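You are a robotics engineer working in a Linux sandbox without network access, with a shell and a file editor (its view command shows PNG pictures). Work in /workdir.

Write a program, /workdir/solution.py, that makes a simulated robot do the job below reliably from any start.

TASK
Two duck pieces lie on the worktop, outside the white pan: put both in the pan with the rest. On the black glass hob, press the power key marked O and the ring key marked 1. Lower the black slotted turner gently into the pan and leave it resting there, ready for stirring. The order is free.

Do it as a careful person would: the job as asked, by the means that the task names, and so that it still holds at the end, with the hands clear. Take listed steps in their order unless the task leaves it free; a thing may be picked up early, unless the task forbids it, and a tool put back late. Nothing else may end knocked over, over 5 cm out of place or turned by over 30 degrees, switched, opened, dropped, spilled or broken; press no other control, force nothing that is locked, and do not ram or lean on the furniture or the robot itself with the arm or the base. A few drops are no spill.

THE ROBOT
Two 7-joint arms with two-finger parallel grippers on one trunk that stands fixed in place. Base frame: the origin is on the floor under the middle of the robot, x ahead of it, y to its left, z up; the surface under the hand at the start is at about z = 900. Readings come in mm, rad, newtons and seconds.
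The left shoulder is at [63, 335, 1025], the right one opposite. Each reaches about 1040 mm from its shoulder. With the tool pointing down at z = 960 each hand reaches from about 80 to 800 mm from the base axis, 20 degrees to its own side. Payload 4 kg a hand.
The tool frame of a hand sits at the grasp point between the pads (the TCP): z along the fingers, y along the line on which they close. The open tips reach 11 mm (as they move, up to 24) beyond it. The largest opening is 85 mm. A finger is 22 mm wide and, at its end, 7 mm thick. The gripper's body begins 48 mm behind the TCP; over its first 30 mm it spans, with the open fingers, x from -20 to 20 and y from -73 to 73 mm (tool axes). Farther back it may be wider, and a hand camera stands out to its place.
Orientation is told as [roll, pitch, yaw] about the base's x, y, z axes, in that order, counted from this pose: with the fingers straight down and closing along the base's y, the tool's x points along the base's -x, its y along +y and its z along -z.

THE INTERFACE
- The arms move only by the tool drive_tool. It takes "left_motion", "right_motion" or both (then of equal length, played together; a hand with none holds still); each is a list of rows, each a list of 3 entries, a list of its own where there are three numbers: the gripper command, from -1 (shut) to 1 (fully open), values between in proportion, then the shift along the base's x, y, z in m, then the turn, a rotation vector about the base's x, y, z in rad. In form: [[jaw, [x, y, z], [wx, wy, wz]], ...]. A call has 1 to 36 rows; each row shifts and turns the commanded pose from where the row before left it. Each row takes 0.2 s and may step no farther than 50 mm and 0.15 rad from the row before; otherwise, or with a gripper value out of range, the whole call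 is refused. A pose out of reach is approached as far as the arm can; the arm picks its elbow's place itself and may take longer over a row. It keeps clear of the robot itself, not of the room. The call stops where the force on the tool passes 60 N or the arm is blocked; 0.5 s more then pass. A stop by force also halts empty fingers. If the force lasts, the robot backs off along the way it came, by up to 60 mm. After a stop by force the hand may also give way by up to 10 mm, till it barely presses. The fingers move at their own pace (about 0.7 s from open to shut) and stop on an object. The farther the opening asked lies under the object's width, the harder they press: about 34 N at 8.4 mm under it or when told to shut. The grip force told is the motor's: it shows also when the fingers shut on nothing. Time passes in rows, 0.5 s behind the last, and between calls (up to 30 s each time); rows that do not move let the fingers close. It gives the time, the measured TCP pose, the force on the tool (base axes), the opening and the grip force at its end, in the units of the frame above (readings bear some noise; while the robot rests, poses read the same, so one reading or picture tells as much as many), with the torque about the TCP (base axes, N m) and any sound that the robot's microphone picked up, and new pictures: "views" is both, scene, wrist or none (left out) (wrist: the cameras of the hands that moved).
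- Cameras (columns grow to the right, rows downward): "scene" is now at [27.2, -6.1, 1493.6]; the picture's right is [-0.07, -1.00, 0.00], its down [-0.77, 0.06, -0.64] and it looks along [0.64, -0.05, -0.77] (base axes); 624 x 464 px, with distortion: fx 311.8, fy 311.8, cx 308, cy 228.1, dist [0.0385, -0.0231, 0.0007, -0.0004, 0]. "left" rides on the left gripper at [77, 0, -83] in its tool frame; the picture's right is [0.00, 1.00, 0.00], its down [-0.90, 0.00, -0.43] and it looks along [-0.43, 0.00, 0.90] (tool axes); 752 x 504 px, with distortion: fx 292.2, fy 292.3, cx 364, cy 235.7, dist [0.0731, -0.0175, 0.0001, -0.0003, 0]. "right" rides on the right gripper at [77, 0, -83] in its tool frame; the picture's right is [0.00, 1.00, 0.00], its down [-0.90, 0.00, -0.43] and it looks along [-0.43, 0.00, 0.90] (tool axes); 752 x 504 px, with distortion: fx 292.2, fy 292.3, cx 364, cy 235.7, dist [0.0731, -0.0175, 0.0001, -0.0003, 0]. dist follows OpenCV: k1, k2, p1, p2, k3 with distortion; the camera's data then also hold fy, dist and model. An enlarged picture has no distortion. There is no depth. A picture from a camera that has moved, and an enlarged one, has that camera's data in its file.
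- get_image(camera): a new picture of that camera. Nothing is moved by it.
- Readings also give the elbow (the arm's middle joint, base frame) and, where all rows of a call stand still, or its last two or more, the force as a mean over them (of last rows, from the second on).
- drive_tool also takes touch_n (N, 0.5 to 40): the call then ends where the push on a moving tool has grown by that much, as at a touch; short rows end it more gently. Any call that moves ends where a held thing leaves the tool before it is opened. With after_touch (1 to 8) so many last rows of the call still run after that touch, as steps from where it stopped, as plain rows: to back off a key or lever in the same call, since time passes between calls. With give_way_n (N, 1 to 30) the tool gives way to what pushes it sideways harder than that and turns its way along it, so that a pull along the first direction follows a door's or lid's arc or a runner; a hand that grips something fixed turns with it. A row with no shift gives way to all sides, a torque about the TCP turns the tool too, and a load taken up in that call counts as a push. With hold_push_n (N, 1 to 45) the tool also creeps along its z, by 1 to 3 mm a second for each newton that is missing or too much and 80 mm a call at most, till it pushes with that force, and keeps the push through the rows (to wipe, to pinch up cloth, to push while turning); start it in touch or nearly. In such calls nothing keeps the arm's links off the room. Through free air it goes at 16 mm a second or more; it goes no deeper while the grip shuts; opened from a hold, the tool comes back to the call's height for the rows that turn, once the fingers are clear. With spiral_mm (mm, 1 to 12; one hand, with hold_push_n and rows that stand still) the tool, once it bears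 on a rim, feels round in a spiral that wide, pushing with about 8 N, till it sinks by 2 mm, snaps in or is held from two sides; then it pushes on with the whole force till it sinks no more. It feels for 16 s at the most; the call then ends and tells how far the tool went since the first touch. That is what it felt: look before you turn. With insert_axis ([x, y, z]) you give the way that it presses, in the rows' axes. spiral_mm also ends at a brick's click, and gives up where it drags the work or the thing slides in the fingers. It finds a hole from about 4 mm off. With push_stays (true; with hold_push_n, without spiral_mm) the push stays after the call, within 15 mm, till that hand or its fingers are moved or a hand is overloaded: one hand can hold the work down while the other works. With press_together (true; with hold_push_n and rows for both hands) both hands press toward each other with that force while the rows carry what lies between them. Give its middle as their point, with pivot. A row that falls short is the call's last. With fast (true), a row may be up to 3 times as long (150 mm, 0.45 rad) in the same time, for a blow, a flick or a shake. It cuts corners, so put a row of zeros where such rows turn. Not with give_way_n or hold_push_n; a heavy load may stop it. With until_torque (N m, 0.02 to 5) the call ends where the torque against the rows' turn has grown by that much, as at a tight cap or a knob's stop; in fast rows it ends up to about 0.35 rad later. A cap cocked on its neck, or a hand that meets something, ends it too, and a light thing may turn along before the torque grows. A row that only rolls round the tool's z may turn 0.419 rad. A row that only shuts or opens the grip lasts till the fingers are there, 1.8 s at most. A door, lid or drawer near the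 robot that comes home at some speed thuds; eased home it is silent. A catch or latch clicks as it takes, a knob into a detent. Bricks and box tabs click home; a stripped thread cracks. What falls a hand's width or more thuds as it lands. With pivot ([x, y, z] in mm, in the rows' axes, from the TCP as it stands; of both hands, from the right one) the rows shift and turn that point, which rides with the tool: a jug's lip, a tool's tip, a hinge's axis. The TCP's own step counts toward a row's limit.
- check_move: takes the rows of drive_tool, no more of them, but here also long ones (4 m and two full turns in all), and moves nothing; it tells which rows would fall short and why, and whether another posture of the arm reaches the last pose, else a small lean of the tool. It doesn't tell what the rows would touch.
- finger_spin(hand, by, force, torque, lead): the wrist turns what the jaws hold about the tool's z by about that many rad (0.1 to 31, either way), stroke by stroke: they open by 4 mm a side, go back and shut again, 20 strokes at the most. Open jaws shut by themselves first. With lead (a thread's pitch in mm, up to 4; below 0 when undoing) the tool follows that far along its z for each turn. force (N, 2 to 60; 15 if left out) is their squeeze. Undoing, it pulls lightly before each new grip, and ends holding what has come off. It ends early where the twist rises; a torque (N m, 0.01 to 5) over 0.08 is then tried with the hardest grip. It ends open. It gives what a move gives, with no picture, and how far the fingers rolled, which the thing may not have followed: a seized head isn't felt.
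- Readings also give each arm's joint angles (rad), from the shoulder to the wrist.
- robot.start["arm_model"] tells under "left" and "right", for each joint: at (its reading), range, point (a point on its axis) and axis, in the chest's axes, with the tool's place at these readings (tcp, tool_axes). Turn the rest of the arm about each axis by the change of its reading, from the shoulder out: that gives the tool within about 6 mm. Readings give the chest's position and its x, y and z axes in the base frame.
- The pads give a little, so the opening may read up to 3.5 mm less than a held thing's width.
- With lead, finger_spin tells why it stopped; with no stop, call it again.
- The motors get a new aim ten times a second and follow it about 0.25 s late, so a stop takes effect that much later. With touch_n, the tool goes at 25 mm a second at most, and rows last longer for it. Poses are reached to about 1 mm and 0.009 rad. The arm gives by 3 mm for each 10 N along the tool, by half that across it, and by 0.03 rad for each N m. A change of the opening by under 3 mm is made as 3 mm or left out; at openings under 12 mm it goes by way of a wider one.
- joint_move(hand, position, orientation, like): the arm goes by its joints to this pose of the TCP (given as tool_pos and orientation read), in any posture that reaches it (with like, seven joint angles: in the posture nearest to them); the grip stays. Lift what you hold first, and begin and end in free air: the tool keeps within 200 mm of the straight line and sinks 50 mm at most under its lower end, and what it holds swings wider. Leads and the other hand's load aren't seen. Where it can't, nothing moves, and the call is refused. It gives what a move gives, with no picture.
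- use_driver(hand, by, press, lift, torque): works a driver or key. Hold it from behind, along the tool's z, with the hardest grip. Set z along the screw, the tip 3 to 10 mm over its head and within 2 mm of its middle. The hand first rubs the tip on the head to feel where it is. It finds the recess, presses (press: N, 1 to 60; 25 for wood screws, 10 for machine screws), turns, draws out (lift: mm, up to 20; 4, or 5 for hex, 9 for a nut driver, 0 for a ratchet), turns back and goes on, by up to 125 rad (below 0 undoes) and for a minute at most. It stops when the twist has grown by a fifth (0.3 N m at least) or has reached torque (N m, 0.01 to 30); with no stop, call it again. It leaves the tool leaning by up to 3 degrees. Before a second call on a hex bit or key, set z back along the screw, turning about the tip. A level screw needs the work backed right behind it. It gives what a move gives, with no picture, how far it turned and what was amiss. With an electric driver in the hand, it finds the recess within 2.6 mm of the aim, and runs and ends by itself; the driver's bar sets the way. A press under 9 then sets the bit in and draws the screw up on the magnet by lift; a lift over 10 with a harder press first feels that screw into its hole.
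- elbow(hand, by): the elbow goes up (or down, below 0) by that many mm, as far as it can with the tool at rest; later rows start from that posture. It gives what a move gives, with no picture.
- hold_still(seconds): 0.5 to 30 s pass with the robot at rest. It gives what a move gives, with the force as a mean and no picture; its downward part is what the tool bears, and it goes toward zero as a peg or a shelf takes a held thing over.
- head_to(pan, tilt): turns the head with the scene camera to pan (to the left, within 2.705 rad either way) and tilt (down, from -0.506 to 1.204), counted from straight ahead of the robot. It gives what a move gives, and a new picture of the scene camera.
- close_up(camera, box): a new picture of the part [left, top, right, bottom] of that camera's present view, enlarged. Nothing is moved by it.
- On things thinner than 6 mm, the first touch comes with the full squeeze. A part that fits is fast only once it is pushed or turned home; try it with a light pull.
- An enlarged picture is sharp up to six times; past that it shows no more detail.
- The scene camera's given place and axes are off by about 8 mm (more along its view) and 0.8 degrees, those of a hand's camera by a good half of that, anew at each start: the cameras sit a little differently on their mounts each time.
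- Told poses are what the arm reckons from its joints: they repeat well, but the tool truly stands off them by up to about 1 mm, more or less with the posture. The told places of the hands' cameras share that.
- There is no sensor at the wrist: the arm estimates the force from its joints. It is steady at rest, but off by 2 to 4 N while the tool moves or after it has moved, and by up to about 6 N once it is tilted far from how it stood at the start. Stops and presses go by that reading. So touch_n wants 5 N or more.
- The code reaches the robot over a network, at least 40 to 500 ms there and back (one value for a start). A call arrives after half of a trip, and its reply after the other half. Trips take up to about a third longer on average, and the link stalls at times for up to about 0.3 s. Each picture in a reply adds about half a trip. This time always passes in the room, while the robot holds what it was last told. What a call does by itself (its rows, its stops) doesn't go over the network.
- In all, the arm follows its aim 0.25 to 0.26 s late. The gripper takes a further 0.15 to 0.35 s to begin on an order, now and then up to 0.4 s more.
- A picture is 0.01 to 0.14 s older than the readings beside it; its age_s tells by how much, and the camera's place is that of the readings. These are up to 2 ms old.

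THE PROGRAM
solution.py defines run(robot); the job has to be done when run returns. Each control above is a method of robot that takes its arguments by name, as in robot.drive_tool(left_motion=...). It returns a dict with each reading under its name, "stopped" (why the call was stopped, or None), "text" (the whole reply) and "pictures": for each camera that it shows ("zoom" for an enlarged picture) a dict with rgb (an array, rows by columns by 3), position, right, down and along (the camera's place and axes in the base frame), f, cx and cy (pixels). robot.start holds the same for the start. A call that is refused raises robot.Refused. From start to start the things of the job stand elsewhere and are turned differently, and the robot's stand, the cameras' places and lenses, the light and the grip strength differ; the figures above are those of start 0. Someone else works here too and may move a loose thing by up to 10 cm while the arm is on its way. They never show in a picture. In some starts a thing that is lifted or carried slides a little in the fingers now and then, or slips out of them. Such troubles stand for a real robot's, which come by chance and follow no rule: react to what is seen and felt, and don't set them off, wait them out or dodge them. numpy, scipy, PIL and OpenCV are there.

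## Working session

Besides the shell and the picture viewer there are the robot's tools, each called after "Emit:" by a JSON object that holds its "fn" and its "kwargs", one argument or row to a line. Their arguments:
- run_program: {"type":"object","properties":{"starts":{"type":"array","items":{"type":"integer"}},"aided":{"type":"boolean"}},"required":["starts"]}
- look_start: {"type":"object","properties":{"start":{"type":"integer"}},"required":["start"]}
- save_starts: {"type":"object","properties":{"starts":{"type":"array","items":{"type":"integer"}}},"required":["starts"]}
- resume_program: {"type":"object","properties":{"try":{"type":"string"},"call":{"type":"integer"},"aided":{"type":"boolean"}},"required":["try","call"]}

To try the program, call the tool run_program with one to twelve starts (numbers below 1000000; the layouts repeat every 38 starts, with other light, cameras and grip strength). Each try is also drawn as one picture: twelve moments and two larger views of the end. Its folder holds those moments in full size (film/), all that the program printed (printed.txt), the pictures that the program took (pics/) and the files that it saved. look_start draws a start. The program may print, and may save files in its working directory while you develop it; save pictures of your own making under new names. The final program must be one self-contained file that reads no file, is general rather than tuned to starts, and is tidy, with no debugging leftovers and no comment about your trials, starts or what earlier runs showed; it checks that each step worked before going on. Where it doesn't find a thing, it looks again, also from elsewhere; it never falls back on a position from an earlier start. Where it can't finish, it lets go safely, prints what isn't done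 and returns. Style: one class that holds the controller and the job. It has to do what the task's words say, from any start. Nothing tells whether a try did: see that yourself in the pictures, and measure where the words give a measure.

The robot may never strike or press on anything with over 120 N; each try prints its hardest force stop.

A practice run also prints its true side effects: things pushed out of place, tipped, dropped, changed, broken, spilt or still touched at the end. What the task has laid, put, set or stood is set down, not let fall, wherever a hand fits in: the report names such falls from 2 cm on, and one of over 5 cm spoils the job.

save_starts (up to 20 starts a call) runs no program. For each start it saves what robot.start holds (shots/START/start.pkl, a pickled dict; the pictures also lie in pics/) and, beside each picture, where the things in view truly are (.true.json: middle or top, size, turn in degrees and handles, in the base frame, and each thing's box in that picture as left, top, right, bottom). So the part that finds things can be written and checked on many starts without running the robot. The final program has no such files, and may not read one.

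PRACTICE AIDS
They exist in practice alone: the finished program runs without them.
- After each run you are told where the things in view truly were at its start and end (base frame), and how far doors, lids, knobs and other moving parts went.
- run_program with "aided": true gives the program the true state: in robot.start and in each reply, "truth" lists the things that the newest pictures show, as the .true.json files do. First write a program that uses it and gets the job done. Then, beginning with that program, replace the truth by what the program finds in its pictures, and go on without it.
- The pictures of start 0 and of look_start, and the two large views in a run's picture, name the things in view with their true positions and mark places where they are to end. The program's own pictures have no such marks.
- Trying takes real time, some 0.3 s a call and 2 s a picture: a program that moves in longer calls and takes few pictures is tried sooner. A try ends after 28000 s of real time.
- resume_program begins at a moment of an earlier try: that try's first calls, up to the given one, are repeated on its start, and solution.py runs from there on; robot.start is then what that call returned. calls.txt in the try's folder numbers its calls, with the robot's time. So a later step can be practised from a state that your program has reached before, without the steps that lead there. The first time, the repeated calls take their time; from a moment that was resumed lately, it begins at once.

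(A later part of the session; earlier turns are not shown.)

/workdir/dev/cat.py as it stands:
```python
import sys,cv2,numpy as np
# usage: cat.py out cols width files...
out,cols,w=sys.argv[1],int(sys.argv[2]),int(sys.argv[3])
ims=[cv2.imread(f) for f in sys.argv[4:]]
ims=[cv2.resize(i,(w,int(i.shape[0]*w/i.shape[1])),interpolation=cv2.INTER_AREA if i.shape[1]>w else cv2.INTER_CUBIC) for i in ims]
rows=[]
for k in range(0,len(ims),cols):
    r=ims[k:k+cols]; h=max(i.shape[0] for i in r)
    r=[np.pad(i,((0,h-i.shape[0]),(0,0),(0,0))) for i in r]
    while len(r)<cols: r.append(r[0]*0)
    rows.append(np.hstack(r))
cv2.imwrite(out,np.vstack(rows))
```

Emit:
{"fn": "run_program", "kwargs": {
  "starts": [26],
  "aided": true
}}

```text
start 26: the program ran to its end; ended at 95 s after 53 calls; force stops 0; side effects: none; picture: runs/004_start26/film.png
truly, at the start (base frame, mm): duck piece middle [387.0, 4.0, 914.0], turned 104.0 degrees; shallow casserole pan middle [785.0, -108.0, 934.0], turned -90.0 degrees; duck piece middle [283.0, 27.0, 912.0], turned 110.0 degrees; hob power key middle [524.0, 10.0, 905.0], slid to -0.0 (shut 0.0, open 2.0); left zone key middle [524.0, -140.0, 905.0], slid to -0.0 (shut 0.0, open 2.0); slotted turner middle [529.0, 240.0, 916.0], turned -2.0 degrees; middle zone key middle [524.0, -195.0, 905.0], slid to -0.0 (shut 0.0, open 2.0); right zone key middle [524.0, -250.0, 905.0], slid to -0.0 (shut 0.0, open 2.0); plus key middle [524.0, -75.0, 905.0], slid to -0.0 (shut 0.0, open 2.0); minus key middle [524.0, -35.0, 905.0], slid to -0.0 (shut 0.0, open 2.0); duck piece middle [680.0, -134.0, 921.0], turned -90.0 degrees; duck piece middle [695.0, -188.0, 921.0], turned -90.0 degrees; spoon rest middle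 [643.0, -325.0, 915.0], turned -89.0 degrees; duck piece middle [705.0, -151.0, 923.0], turned -90.0 degrees; duck piece middle [701.0, -105.0, 919.0], turned -90.0 degrees; duck piece middle [719.0, -205.0, 924.0], turned -90.0 degrees
truly, at the end (base frame, mm): duck piece middle [387.0, 4.0, 914.0], turned 104.0 degrees; shallow casserole pan middle [785.0, -108.0, 934.0], turned -90.0 degrees; duck piece middle [283.0, 27.0, 912.0], turned 110.0 degrees; hob power key middle [524.0, 10.0, 905.0], slid to -0.0 (shut 0.0, open 2.0); left zone key middle [524.0, -140.0, 905.0], slid to -0.0 (shut 0.0, open 2.0); slotted turner middle [529.0, 240.0, 916.0], turned -2.0 degrees; steel mixing bowl middle [615.0, 400.0, 950.0], turned -90.0 degrees; right zone key middle [524.0, -250.0, 905.0], slid to -0.0 (shut 0.0, open 2.0); spoon rest middle [643.0, -325.0, 915.0], turned -89.0 degrees; wire skimmer middle [676.0, -562.0, 916.0], turned -114.0 degrees; middle zone key middle [524.0, -195.0, 905.0], slid to -0.0 (shut 0.0, open 2.0); whisk middle [650.0, 570.0, 927.0], turned 178.0 degrees; measuring jug middle [600.0, 715.0, 972.0], turned -102.0 degrees; top drawer unit drawer middle [540.0, 350.0, 777.0], slid to 0.0 (shut 0.0, open 635.0); top pan drawer unit pan drawer middle [539.0, -350.0, 776.0], slid to 0.0 (shut 0.0, open 635.0); duck piece middle [695.0, -188.0, 921.0], turned -90.0 degrees
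truly, parts that move: hob power key slides from 0 (shut) to 2 (open) mm: -0 at the start, -0 to 1.5 on the way, -0 at the end; left zone key slides from 0 (shut) to 2 (open) mm: -0 at the start, -0 to 1.5 on the way, -0 at the end; middle zone key slides from 0 (shut) to 2 (open) mm: -0 at the start, -0 to -0 on the way, -0 at the end; right zone key slides from 0 (shut) to 2 (open) mm: -0 at the start, -0 to -0 on the way, -0 at the end; plus key slides from 0 (shut) to 2 (open) mm: -0 at the start, -0 to -0 on the way, -0 at the end; minus key slides from 0 (shut) to 2 (open) mm: -0 at the start, -0 to -0 on the way, -0 at the end; top drawer unit drawer slides from 0 (shut) to 635 (open) mm: 0 at the start, 0 to 0 on the way, 0 at the end; top pan drawer unit pan drawer slides from 0 (shut) to 635 (open) mm: 0 at the start, 0 to 0 on the way, 0 at the end
 ('middle zone key', -0.0), ('plus key', -0.0), ('minus key', -0.0), ('right zone key', -0.0)]
[524.4, -138.6, 928.7] [0.7, -1.2, 3.8] None []
[('hob power key', -0.0), ('left zone key', 1.5), ('middle zone key', -0.0), ('plus key', -0.0), ('minus key', -0.0), ('right zone key', -0.0)]
[524.4, -138.6, 928.7] [1.6, -1.1, 5.3] None []
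[('hob power key', -0.0), ('left zone key', 1.5), ('middle zone key', -0.0), ('plus key', -0.0), ('minus key', -0.0), ('right zone key', -0.0)]
[524.4, -138.6, 928.7] [-0.5, -1.6, 7.4] None []
[('hob power key', -0.0), ('left zone key', 1.5), ('middle zone key', -0.0), ('plus key', -0.0), ('minus key', -0.0), ('right zone key', -0.0)]
[524.4, -138.6, 928.7] [0.9, -1.5, 8.8] None []
go right [ 524 -140  990] -> [523.7, -140.1, 985.3] [0.002, 0.0, -3.14] [-1.4, -0.6, -1.3] None [0.342, 0.506, -0.073, 1.384, 0.04, 1.253, -0.417]
go right [ 470 -250 1100] -> [469.8, -250.9, 1099.2] [-0.007, -0.002, 3.135] [0.9, -1.1, -2.3] None [0.15, 0.251, -0.042, 1.396, 0.003, 1.496, -0.199]
go right [ 524 -100 1000] -> [523.3, -99.9, 1001.2] [0.007, -0.002, -3.14] [0.0, -1.2, -1.8] None [0.412, 0.538, -0.086, 1.279, 0.051, 1.332, -0.496]
go right [ 470 -420 1150] -> [470.8, -419.6, 1148.1] [0.0, 0.0, -3.142] [0.0, -1.8, -1.3] None [-0.175, 0.255, 0.059, 1.234, -0.016, 1.653, 0.232]
go right [ 250 -244 1030] -> [250.1, -244.3, 1030.8] [0.0, 0.001, -3.14] [-0.9, -2.2, -0.4] None [0.08, -0.222, -0.257, 2.089, -0.058, 1.265, -0.312]
go right [ 250 -244  940] -> [250.2, -243.9, 939.8] [0.0, 0.0, -3.14] [1.1, -1.0, 1.1] None [0.089, -0.087, -0.302, 2.321, -0.031, 0.904, -0.368]
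go right [ 300 -244 1030] -> [300.4, -243.9, 1030.0] [0.0, 0.002, 3.142] [-2.1, -0.4, -2.0] None [0.063, -0.098, -0.246, 2.0, -0.024, 1.232, -0.3]
go right [ 700 -150 1050] -> [700.4, -150.6, 1049.2] [-0.004, 0.345, 3.138] [1.5, -0.9, -0.9] None [0.234, 0.649, -0.185, 0.997, 0.248, 1.185, -0.422]
go right [ 267  287 1030] -> [265.5, 287.9, 1029.4] [-0.002, 0.005, -3.138] [0.0, -1.0, -0.4] None [1.21, 0.97, -0.23, 0.372, 0.201, 1.805, -1.292]
go right [267 287 950] -> [267.6, 287.0, 951.4] [0.004, -0.005, -3.138] [0.5, -0.2, -0.9] None [1.171, 0.948, -0.237, 0.674, 0.187, 1.538, -1.314]
go right [ 400    0 1050] -> [399.0, 1.2, 1049.8] [-0.002, -0.002, 3.14] [1.5, -0.3, 0.3] None [0.592, 0.419, -0.281, 1.332, 0.112, 1.407, -0.867]
go right [ 470 -420 1150] -> [470.5, -420.7, 1150.5] [-0.007, 0.001, 3.14] [0.2, -0.6, -2.0] None [-0.215, 0.258, 0.017, 1.222, -0.01, 1.662, 0.229]
```

```bash
cd /workdir; ls runs/004_start26/pics/*.png | xargs -n1 basename | tr '\n' ' '; grep -v "^\[('hob\|^left_\|^time" runs/004_start26/printed.txt | cut -c1-260 | head -36; P=runs/004_start26/pics; python3 dev/cat.py dev/v.png 3 600 $(ls $P/*.png | sed -n '4,6p;8,15p')
```

```text
000_left.png 000_right.png 000_scene.png 004_scene.png 005_scene.png 006_scene.png 007_scene.png 008_left.png 009_zoom.png 010_left.png 011_left.png 016_left.png 017_zoom.png 021_right.png 022_right.png 023_zoom.png 024_right.png 026_zoom.png 028_right.png 035_right.png 039_zoom.png 042_right.png 049_right.png 053_zoom.png 055_scene.png both [[449.6, 300.2, 1151.2], [-0.016, 0.188, -0.108, 1.314, 0.016, 1.641, 1.478], [138.1, 337.0, 1438.0], [449.9, -300.8, 1150.4], [-0.168, 0.202, -0.316, 1.307, 0.066, 1.644, 1.435], [140.9, -349.0, 1437.1]]
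both [[470.6, 421.2, 1148.8], [-0.093, 0.262, 0.187, 1.225, -0.049, 1.667, 0.265], [168.9, 346.1, 1431.1], [469.3, -419.3, 1150.2], [-0.222, 0.251, -0.007, 1.232, 0.003, 1.655, 0.213], [161.1, -357.8, 1431.9]]
go left [ 530  240 1080] -> [529.6, 239.0, 1079.9] [-0.003, 0.444, 3.134] [-0.7, 0.7, -2.8] None [0.267, 0.11, 0.007, 1.728, 0.145, 0.88, -0.323]
go left [ 440  240 1030] -> [439.9, 240.5, 1030.3] [-0.003, 0.435, -3.14] [-0.1, 0.3, -0.9] None [0.305, -0.044, -0.037, 2.054, 0.216, 0.73, -0.476]
go left [ 620  240 1030] -> [620.5, 239.7, 1030.5] [0.005, 0.435, -3.136] [-0.4, 0.1, -2.4] None [0.206, 0.351, 0.005, 1.574, 0.113, 0.792, -0.267]
go left [ 530  240 1080] -> [530.1, 239.9, 1078.0] [-0.002, 0.002, 3.138] [-0.2, 0.5, 0.5] None [0.173, 0.403, -0.024, 1.246, 0.01, 1.491, -0.192]
go left [ 530  200 1050] -> [530.4, 199.8, 1050.5] [0.0, -0.178, 1.573] [-0.4, 0.2, 0.5] None [0.183, 0.504, -0.328, 1.218, 0.314, 1.529, 1.061]
go left [530 130 960] -> [530.4, 130.6, 959.5] [0.002, -0.438, 1.573] [0.6, 0.9, -0.3] None [0.485, 0.738, -0.251, 1.169, 0.497, 1.557, 0.785]
go left [ 530  200 1080] -> [529.3, 199.2, 1080.2] [-0.003, 0.002, 1.562] [-0.7, 0.0, -1.9] None [0.044, 0.45, -0.384, 1.201, 0.164, 1.515, 1.18]
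go left [ 470  420 1150] -> [470.0, 421.1, 1150.9] [0.0, 0.002, -3.134] [-1.2, 0.4, -0.8] None [-0.22, 0.257, 0.003, 1.225, -0.002, 1.66, 0.216]
go right [ 700 -120 1100] -> [701.0, -120.4, 1100.6] [0.007, 0.525, -2.876] [0.5, -0.9, -0.7] None [0.264, 0.518, -0.127, 1.129, 0.14, 0.977, -0.141]
go right [ 770 -108 1080] -> [769.2, -108.3, 1079.4] [-0.008, 0.522, -2.884] [1.6, -1.3, -1.0] None [0.258, 0.716, -0.126, 0.845, 0.124, 1.065, -0.101]
go right [ 500  -70 1050] -> [499.1, -69.5, 1050.0] [0.002, 0.269, -3.14] [2.4, -1.7, -0.3] None [0.592, 0.333, -0.051, 1.477, 0.195, 1.122, -0.702]
grip right -1 0.0 17.7 [1.4, -0.8, 0.1]
go right [524  10 945] -> [523.0, 9.9, 945.1] [-0.002, -0.003, -3.14] [-1.7, -0.8, -0.2] None [0.583, 0.712, -0.093, 1.15, 0.059, 1.283, -0.67]
l [523.3, 10.3, 929.8] [0.6, 0.7, 1.1] stopped in row 12 (right hand): the force on the tool changed by as much as was asked; the commanded pose now lies on the row's line, as far along as the tool got ['stopped', 'text', 'time', 'chest position', 'chest axes'
[523.3, 10.3, 929.5] [-0.1, 0.0, 1.5] None []
[523.4, 10.3, 929.0] [-0.6, 0.0, 3.1] None []
[523.4, 10.3, 928.8] [-0.8, -0.2, 4.1] None []
[523.4, 10.3, 928.8] [-1.3, -0.3, 5.5] None []
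[523.4, 10.3, 928.8] [-1.6, -0.8, 7.0] None []
go right [524  10 990] -> [523.4, 9.7, 985.5] [0.005, 0.0, -3.14] [-1.0, -0.2, -2.4] None [0.59, 0.688, -0.087, 1.063, 0.061, 1.396, -0.667]
go right [ 470 -250 1100] -> [470.1, -250.6, 1099.1] [-0.004, -0.002, 3.136] [2.3, -1.4, -1.6] None [0.161, 0.251, -0.033, 1.395, 0.005, 1.496, -0.199]
go right [ 524 -100 1000] -> [524.9, -100.6, 1001.0] [0.003, -0.002, -3.14] [-0.1, 0.4, -2.2] None [0.412, 0.538, -0.079, 1.281, 0.044, 1.328, -0.489]
go right [ 524 -140  945] -> [524.1, -138.7, 943.8] [0.003, -0.002, -3.14] [-0.1, 0.2, -0.9] None [0.344, 0.545, -0.073, 1.459, 0.045, 1.141, -0.424]
[524.4, -138.6, 928.9] [2.7, 0.1, 2.3] None []
[524.4, -138.6, 928.7] [0.7, -1.2, 3.8] None []
[524.4, -138.6, 928.7] [1.6, -1.1, 5.3] None []
[524.4, -138.6, 928.7] [-0.5, -1.6, 7.4] None []
[524.4, -138.6, 928.7] [0.9, -1.5, 8.8] None []
go right [ 524 -140  990] -> [523.7, -140.1, 985.3] [0.002, 0.0, -3.14] [-1.4, -0.6, -1.3] None [0.342, 0.506, -0.073, 1.384, 0.04, 1.253, -0.417]
go right [ 470 -250 1100] -> [469.8, -250.9, 1099.2] [-0.007, -0.002, 3.135] [0.9, -1.1, -2.3] None [0.15, 0.251, -0.042, 1.396, 0.003, 1.496, -0.199]
go right [ 524 -100 1000] -> [523.3, -99.9, 1001.2] [0.007, -0.002, -3.14] [0.0, -1.2, -1.8] None [0.412, 0.538, -0.086, 1.279, 0.051, 1.332, -0.496]
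go right [ 470 -420 1150] -> [470.8, -419.6, 1148.1] [0.0, 0.0, -3.142] [0.0, -1.8, -1.3] None [-0.175, 0.255, 0.059, 1.234, -0.016, 1.653, 0.232]
go right [ 250 -244 1030] -> [250.1, -244.3, 1030.8] [0.0, 0.001, -3.14] [-0.9, -2.2, -0.4] None [0.08, -0.222, -0.257, 2.089, -0.058, 1.265, -0.312]
go right [ 250 -244  940] -> [250.2, -243.9, 939.8] [0.0, 0.0, -3.14] [1.1, -1.0, 1.1] None [0.089, -0.087, -0.302, 2.321, -0.031, 0.904, -0.368]
```

View /workdir/dev/v.png

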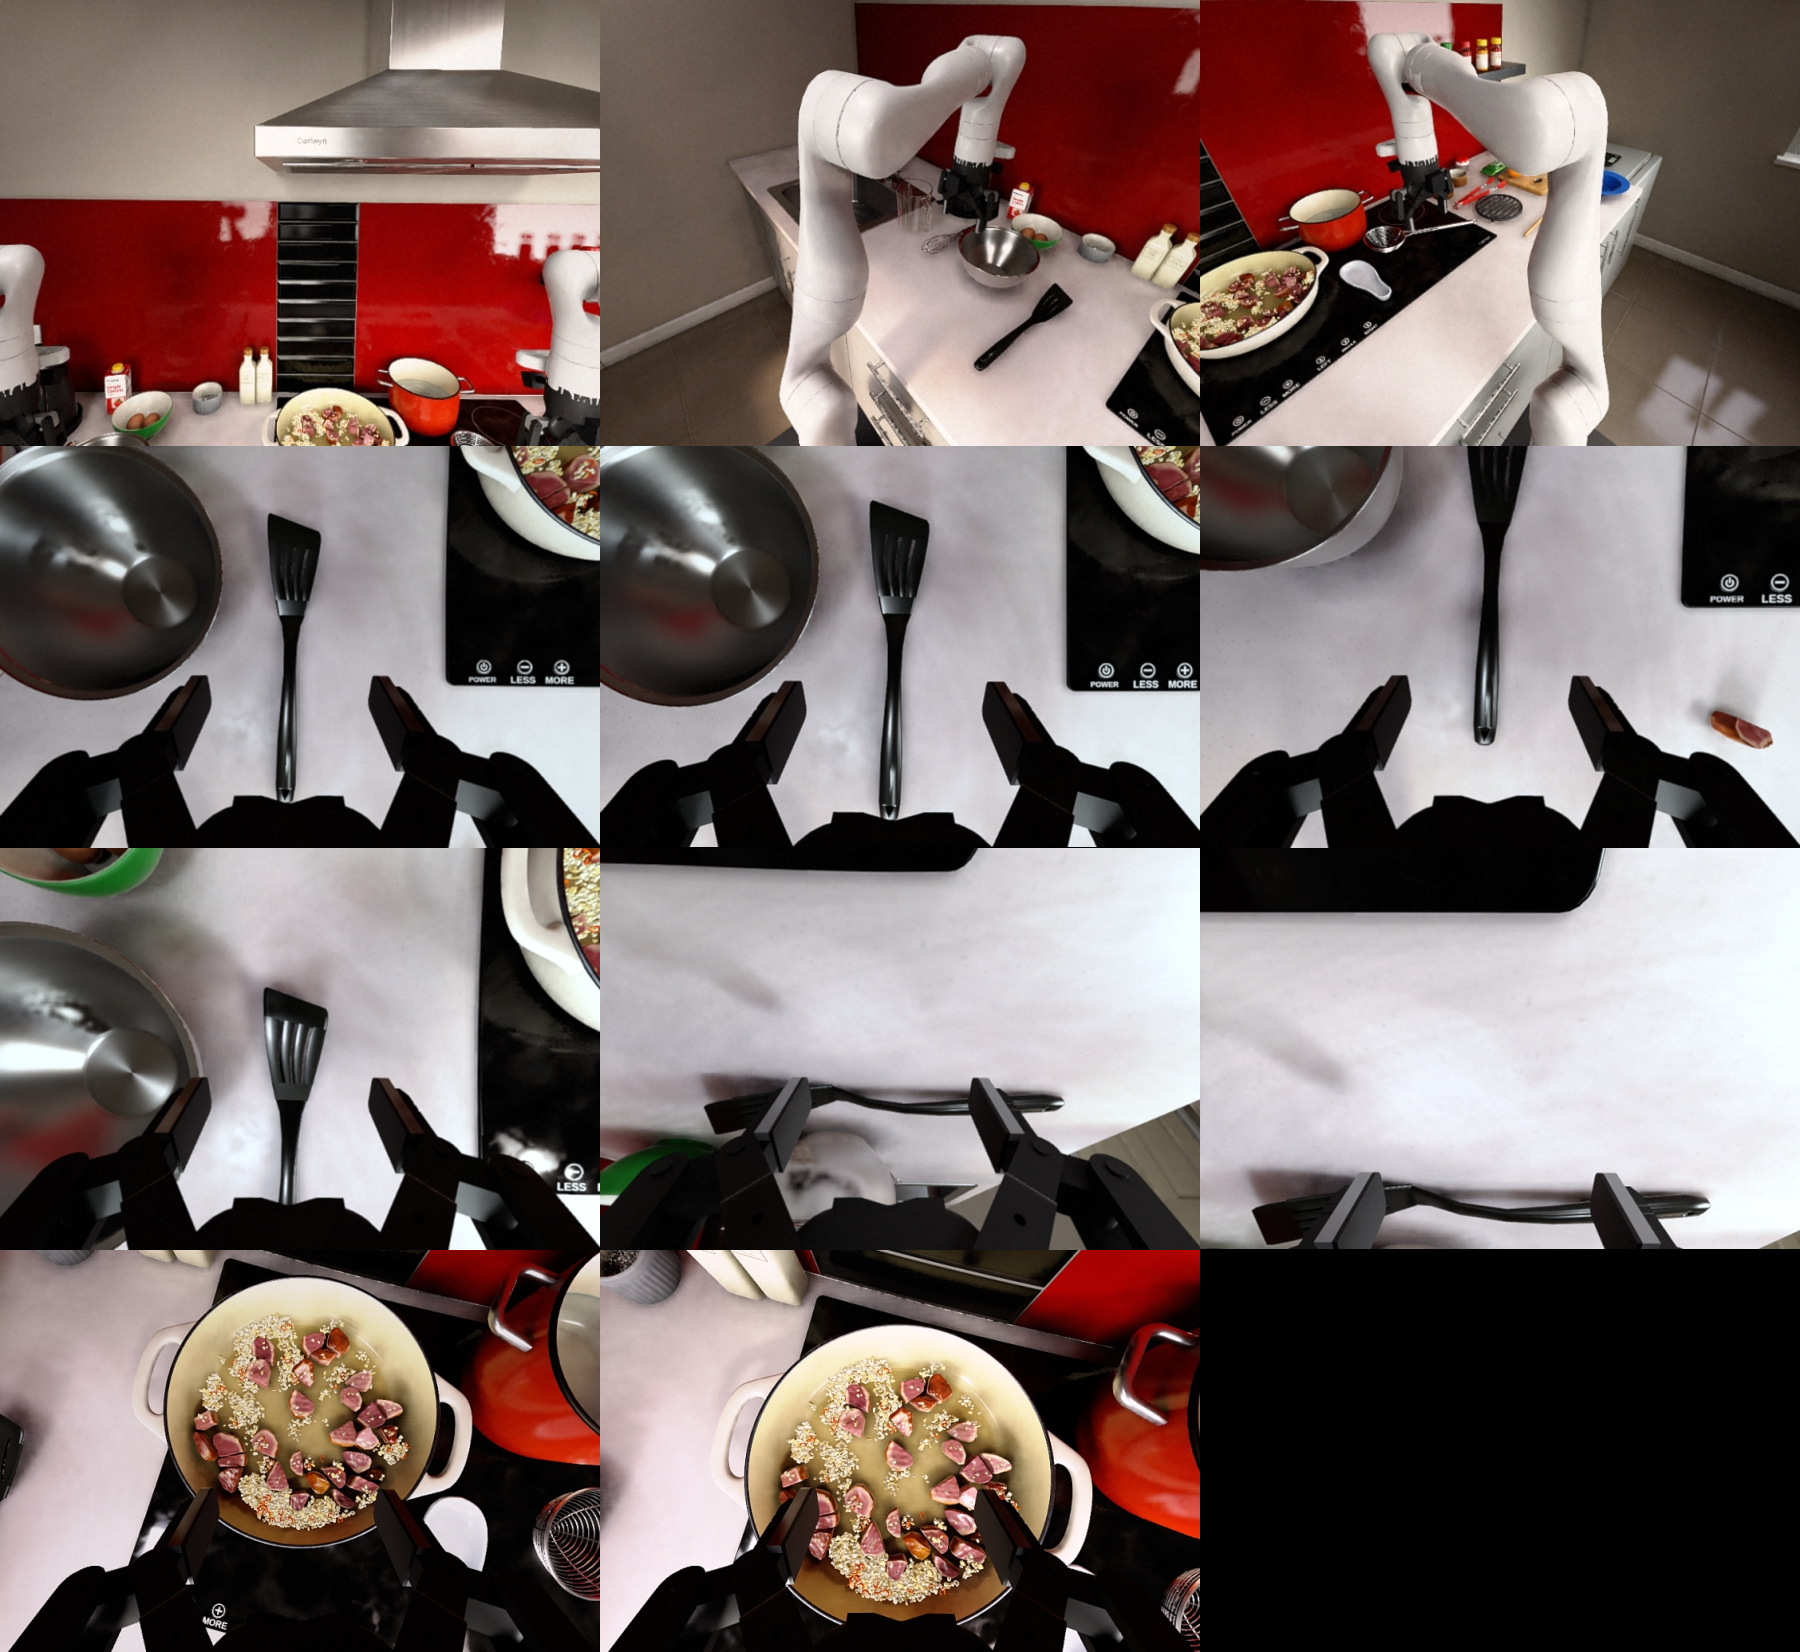

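```bash
cd /workdir && P=runs/004_start26/pics; python3 dev/cat.py dev/v.png 3 600 $P/024_right.png $P/026_zoom.png $P/035_right.png $P/039_zoom.png $P/049_right.png $P/053_zoom.png; grep "^\[('hob" runs/004_start26/printed.txt | cut -c1-70; grep -n -i "sound\|beep\|click" runs/004_start26/printed.txt | head
```

```text
[('hob power key', 0.3), ('left zone key', -0.0), ('minus key', -0.0),
[('hob power key', 0.6), ('left zone key', -0.0), ('minus key', -0.0),
[('hob power key', 1.3), ('left zone key', -0.0), ('minus key', -0.0),
[('hob power key', 1.4), ('left zone key', -0.0), ('minus key', -0.0),
[('hob power key', 1.5), ('left zone key', -0.0), ('minus key', -0.0),
[('hob power key', -0.0), ('left zone key', 0.7), ('middle zone key', 
[('hob power key', -0.0), ('left zone key', 1.3), ('middle zone key', 
[('hob power key', -0.0), ('left zone key', 1.5), ('middle zone key', 
[('hob power key', -0.0), ('left zone key', 1.5), ('middle zone key', 
[('hob power key', -0.0), ('left zone key', 1.5), ('middle zone key', 
```

View /workdir/dev/v.png

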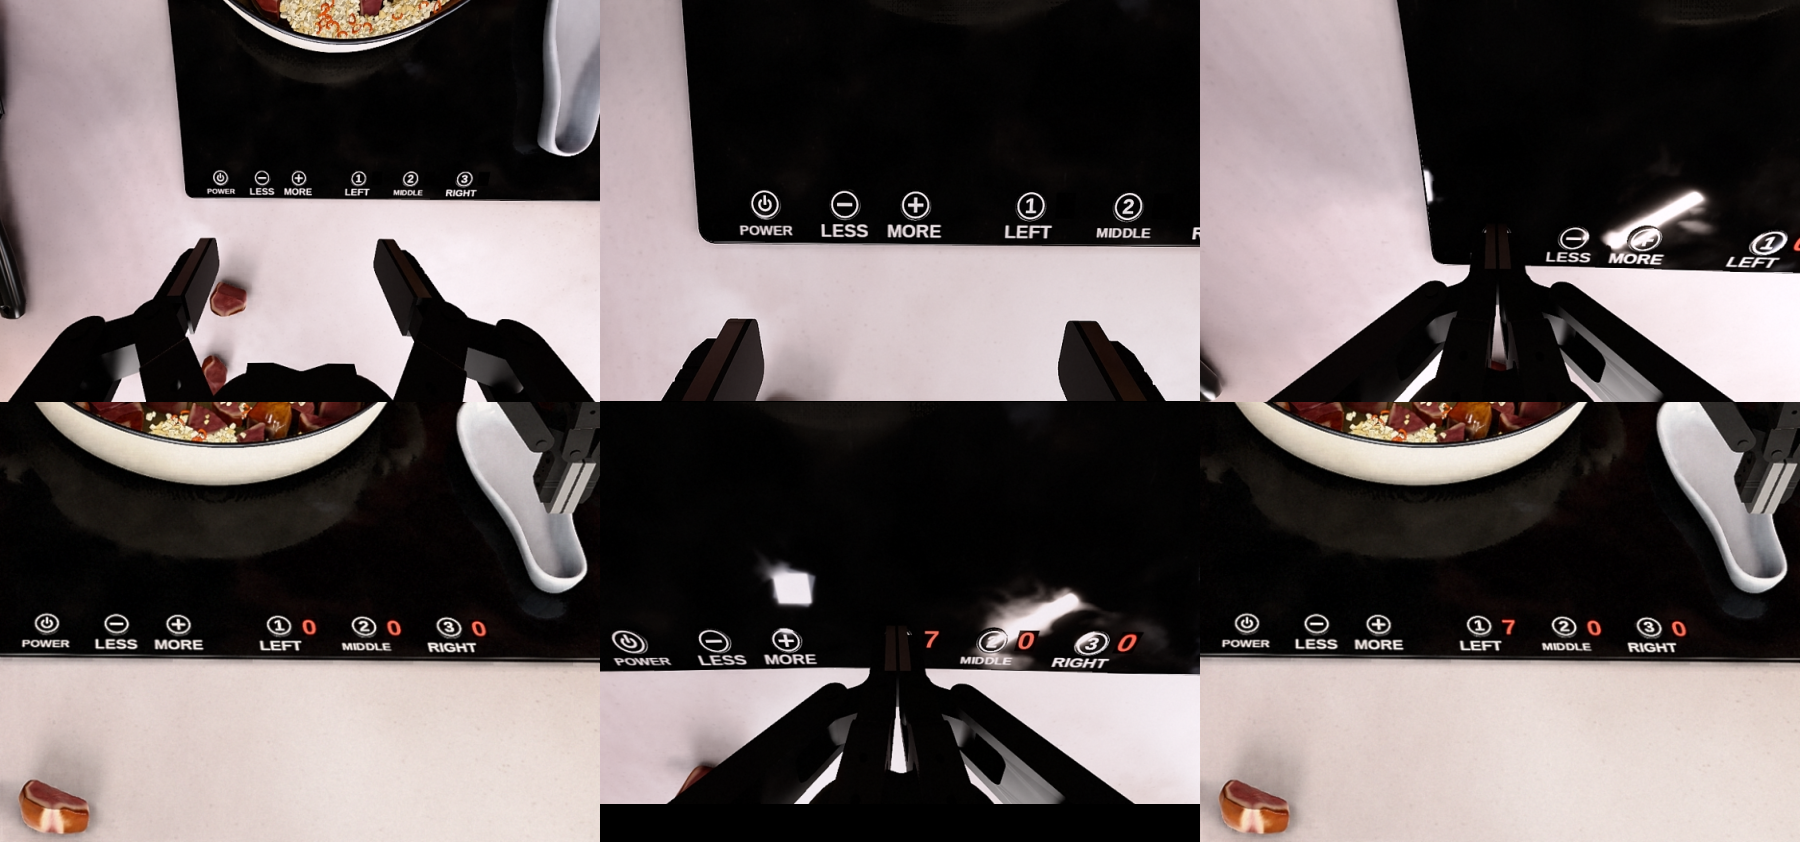

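```bash
cd /workdir && cat > dev/cam.py <<'E'
import json,cv2,numpy as np
def load(f):
    d=json.load(open(f.replace('.png','.json')))
    d={k:(np.array(v) if isinstance(v,list) else v) for k,v in d.items()}
    d['rgb']=cv2.imread(f)[...,::-1].copy(); return d
def proj(p,P):
    d=P-p['position']; z=d@p['along']; x=d@p['right']/z; y=d@p['down']/z
    if 'dist' in p:
        k1,k2,p1,p2,k3=p['dist']; r=x*x+y*y; g=1+k1*r+k2*r*r
        x,y=x*g+2*p1*x*y+p2*(r+2*x*x),y*g+p1*(r+2*y*y)+2*p2*x*y
    return np.stack([p['f']*x+p['cx'],p.get('fy',p['f'])*y+p['cy']],-1)
def plane(p,o,u,v,nu,nv,res):
    a,b=np.meshgrid(np.arange(nu)*res,np.arange(nv)*res)
    P=np.array(o)+a[...,None]*np.array(u)+b[...,None]*np.array(v)
    m=proj(p,P).astype(np.float32)
    return cv2.remap(p['rgb'],m[...,0],m[...,1],cv2.INTER_CUBIC)
E
cat > dev/t.py <<'E'
import sys; sys.path.insert(0,'dev')
from cam import *
P='runs/004_start26/pics/'
a=np.radians(-2); u=np.array([np.cos(a),np.sin(a),0]); c=np.array([529,240,0])
def grid(im,res,step,ox=0,oy=0):
    im=im.copy()
    for x in np.arange(0,im.shape[1]*res,step): im[::3,int(x/res)]=(0,160,255)
    for y in np.arange(0,im.shape[0]*res,step): im[int(y/res),::3]=(0,160,255)
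    return im
s=plane(load(P+'016_left.png'),c-180*u+[0,0,950],u,[0,0,-1],1440,240,.25)
s2=plane(load(P+'017_zoom.png'),c-180*u+[0,0,950],u,[0,0,-1],1440,240,.25)
v=np.array([np.sin(a),-np.cos(a),0])
t=plane(load(P+'009_zoom.png'),c-180*u-40*v+[0,0,918],u,v,1440,320,.25)
pan=plane(load(P+'021_right.png'),[785+180,-108+180,925],[0,-1,0],[-1,0,0],720,720,.5)
pan2=plane(load(P+'023_zoom.png'),[785+180,-108+180,925],[0,-1,0],[-1,0,0],720,720,.5)
g=lambda i:(255*(i/255)**.6).astype(np.uint8)
out=np.vstack([grid(g(s2),.25,10),grid(g(t),.25,20),np.hstack([grid(pan,.5,20),grid(pan2,.5,20)])])
cv2.imwrite('dev/v.png',out[...,::-1])
E
python3 dev/t.py
```

```text
(no output)
```

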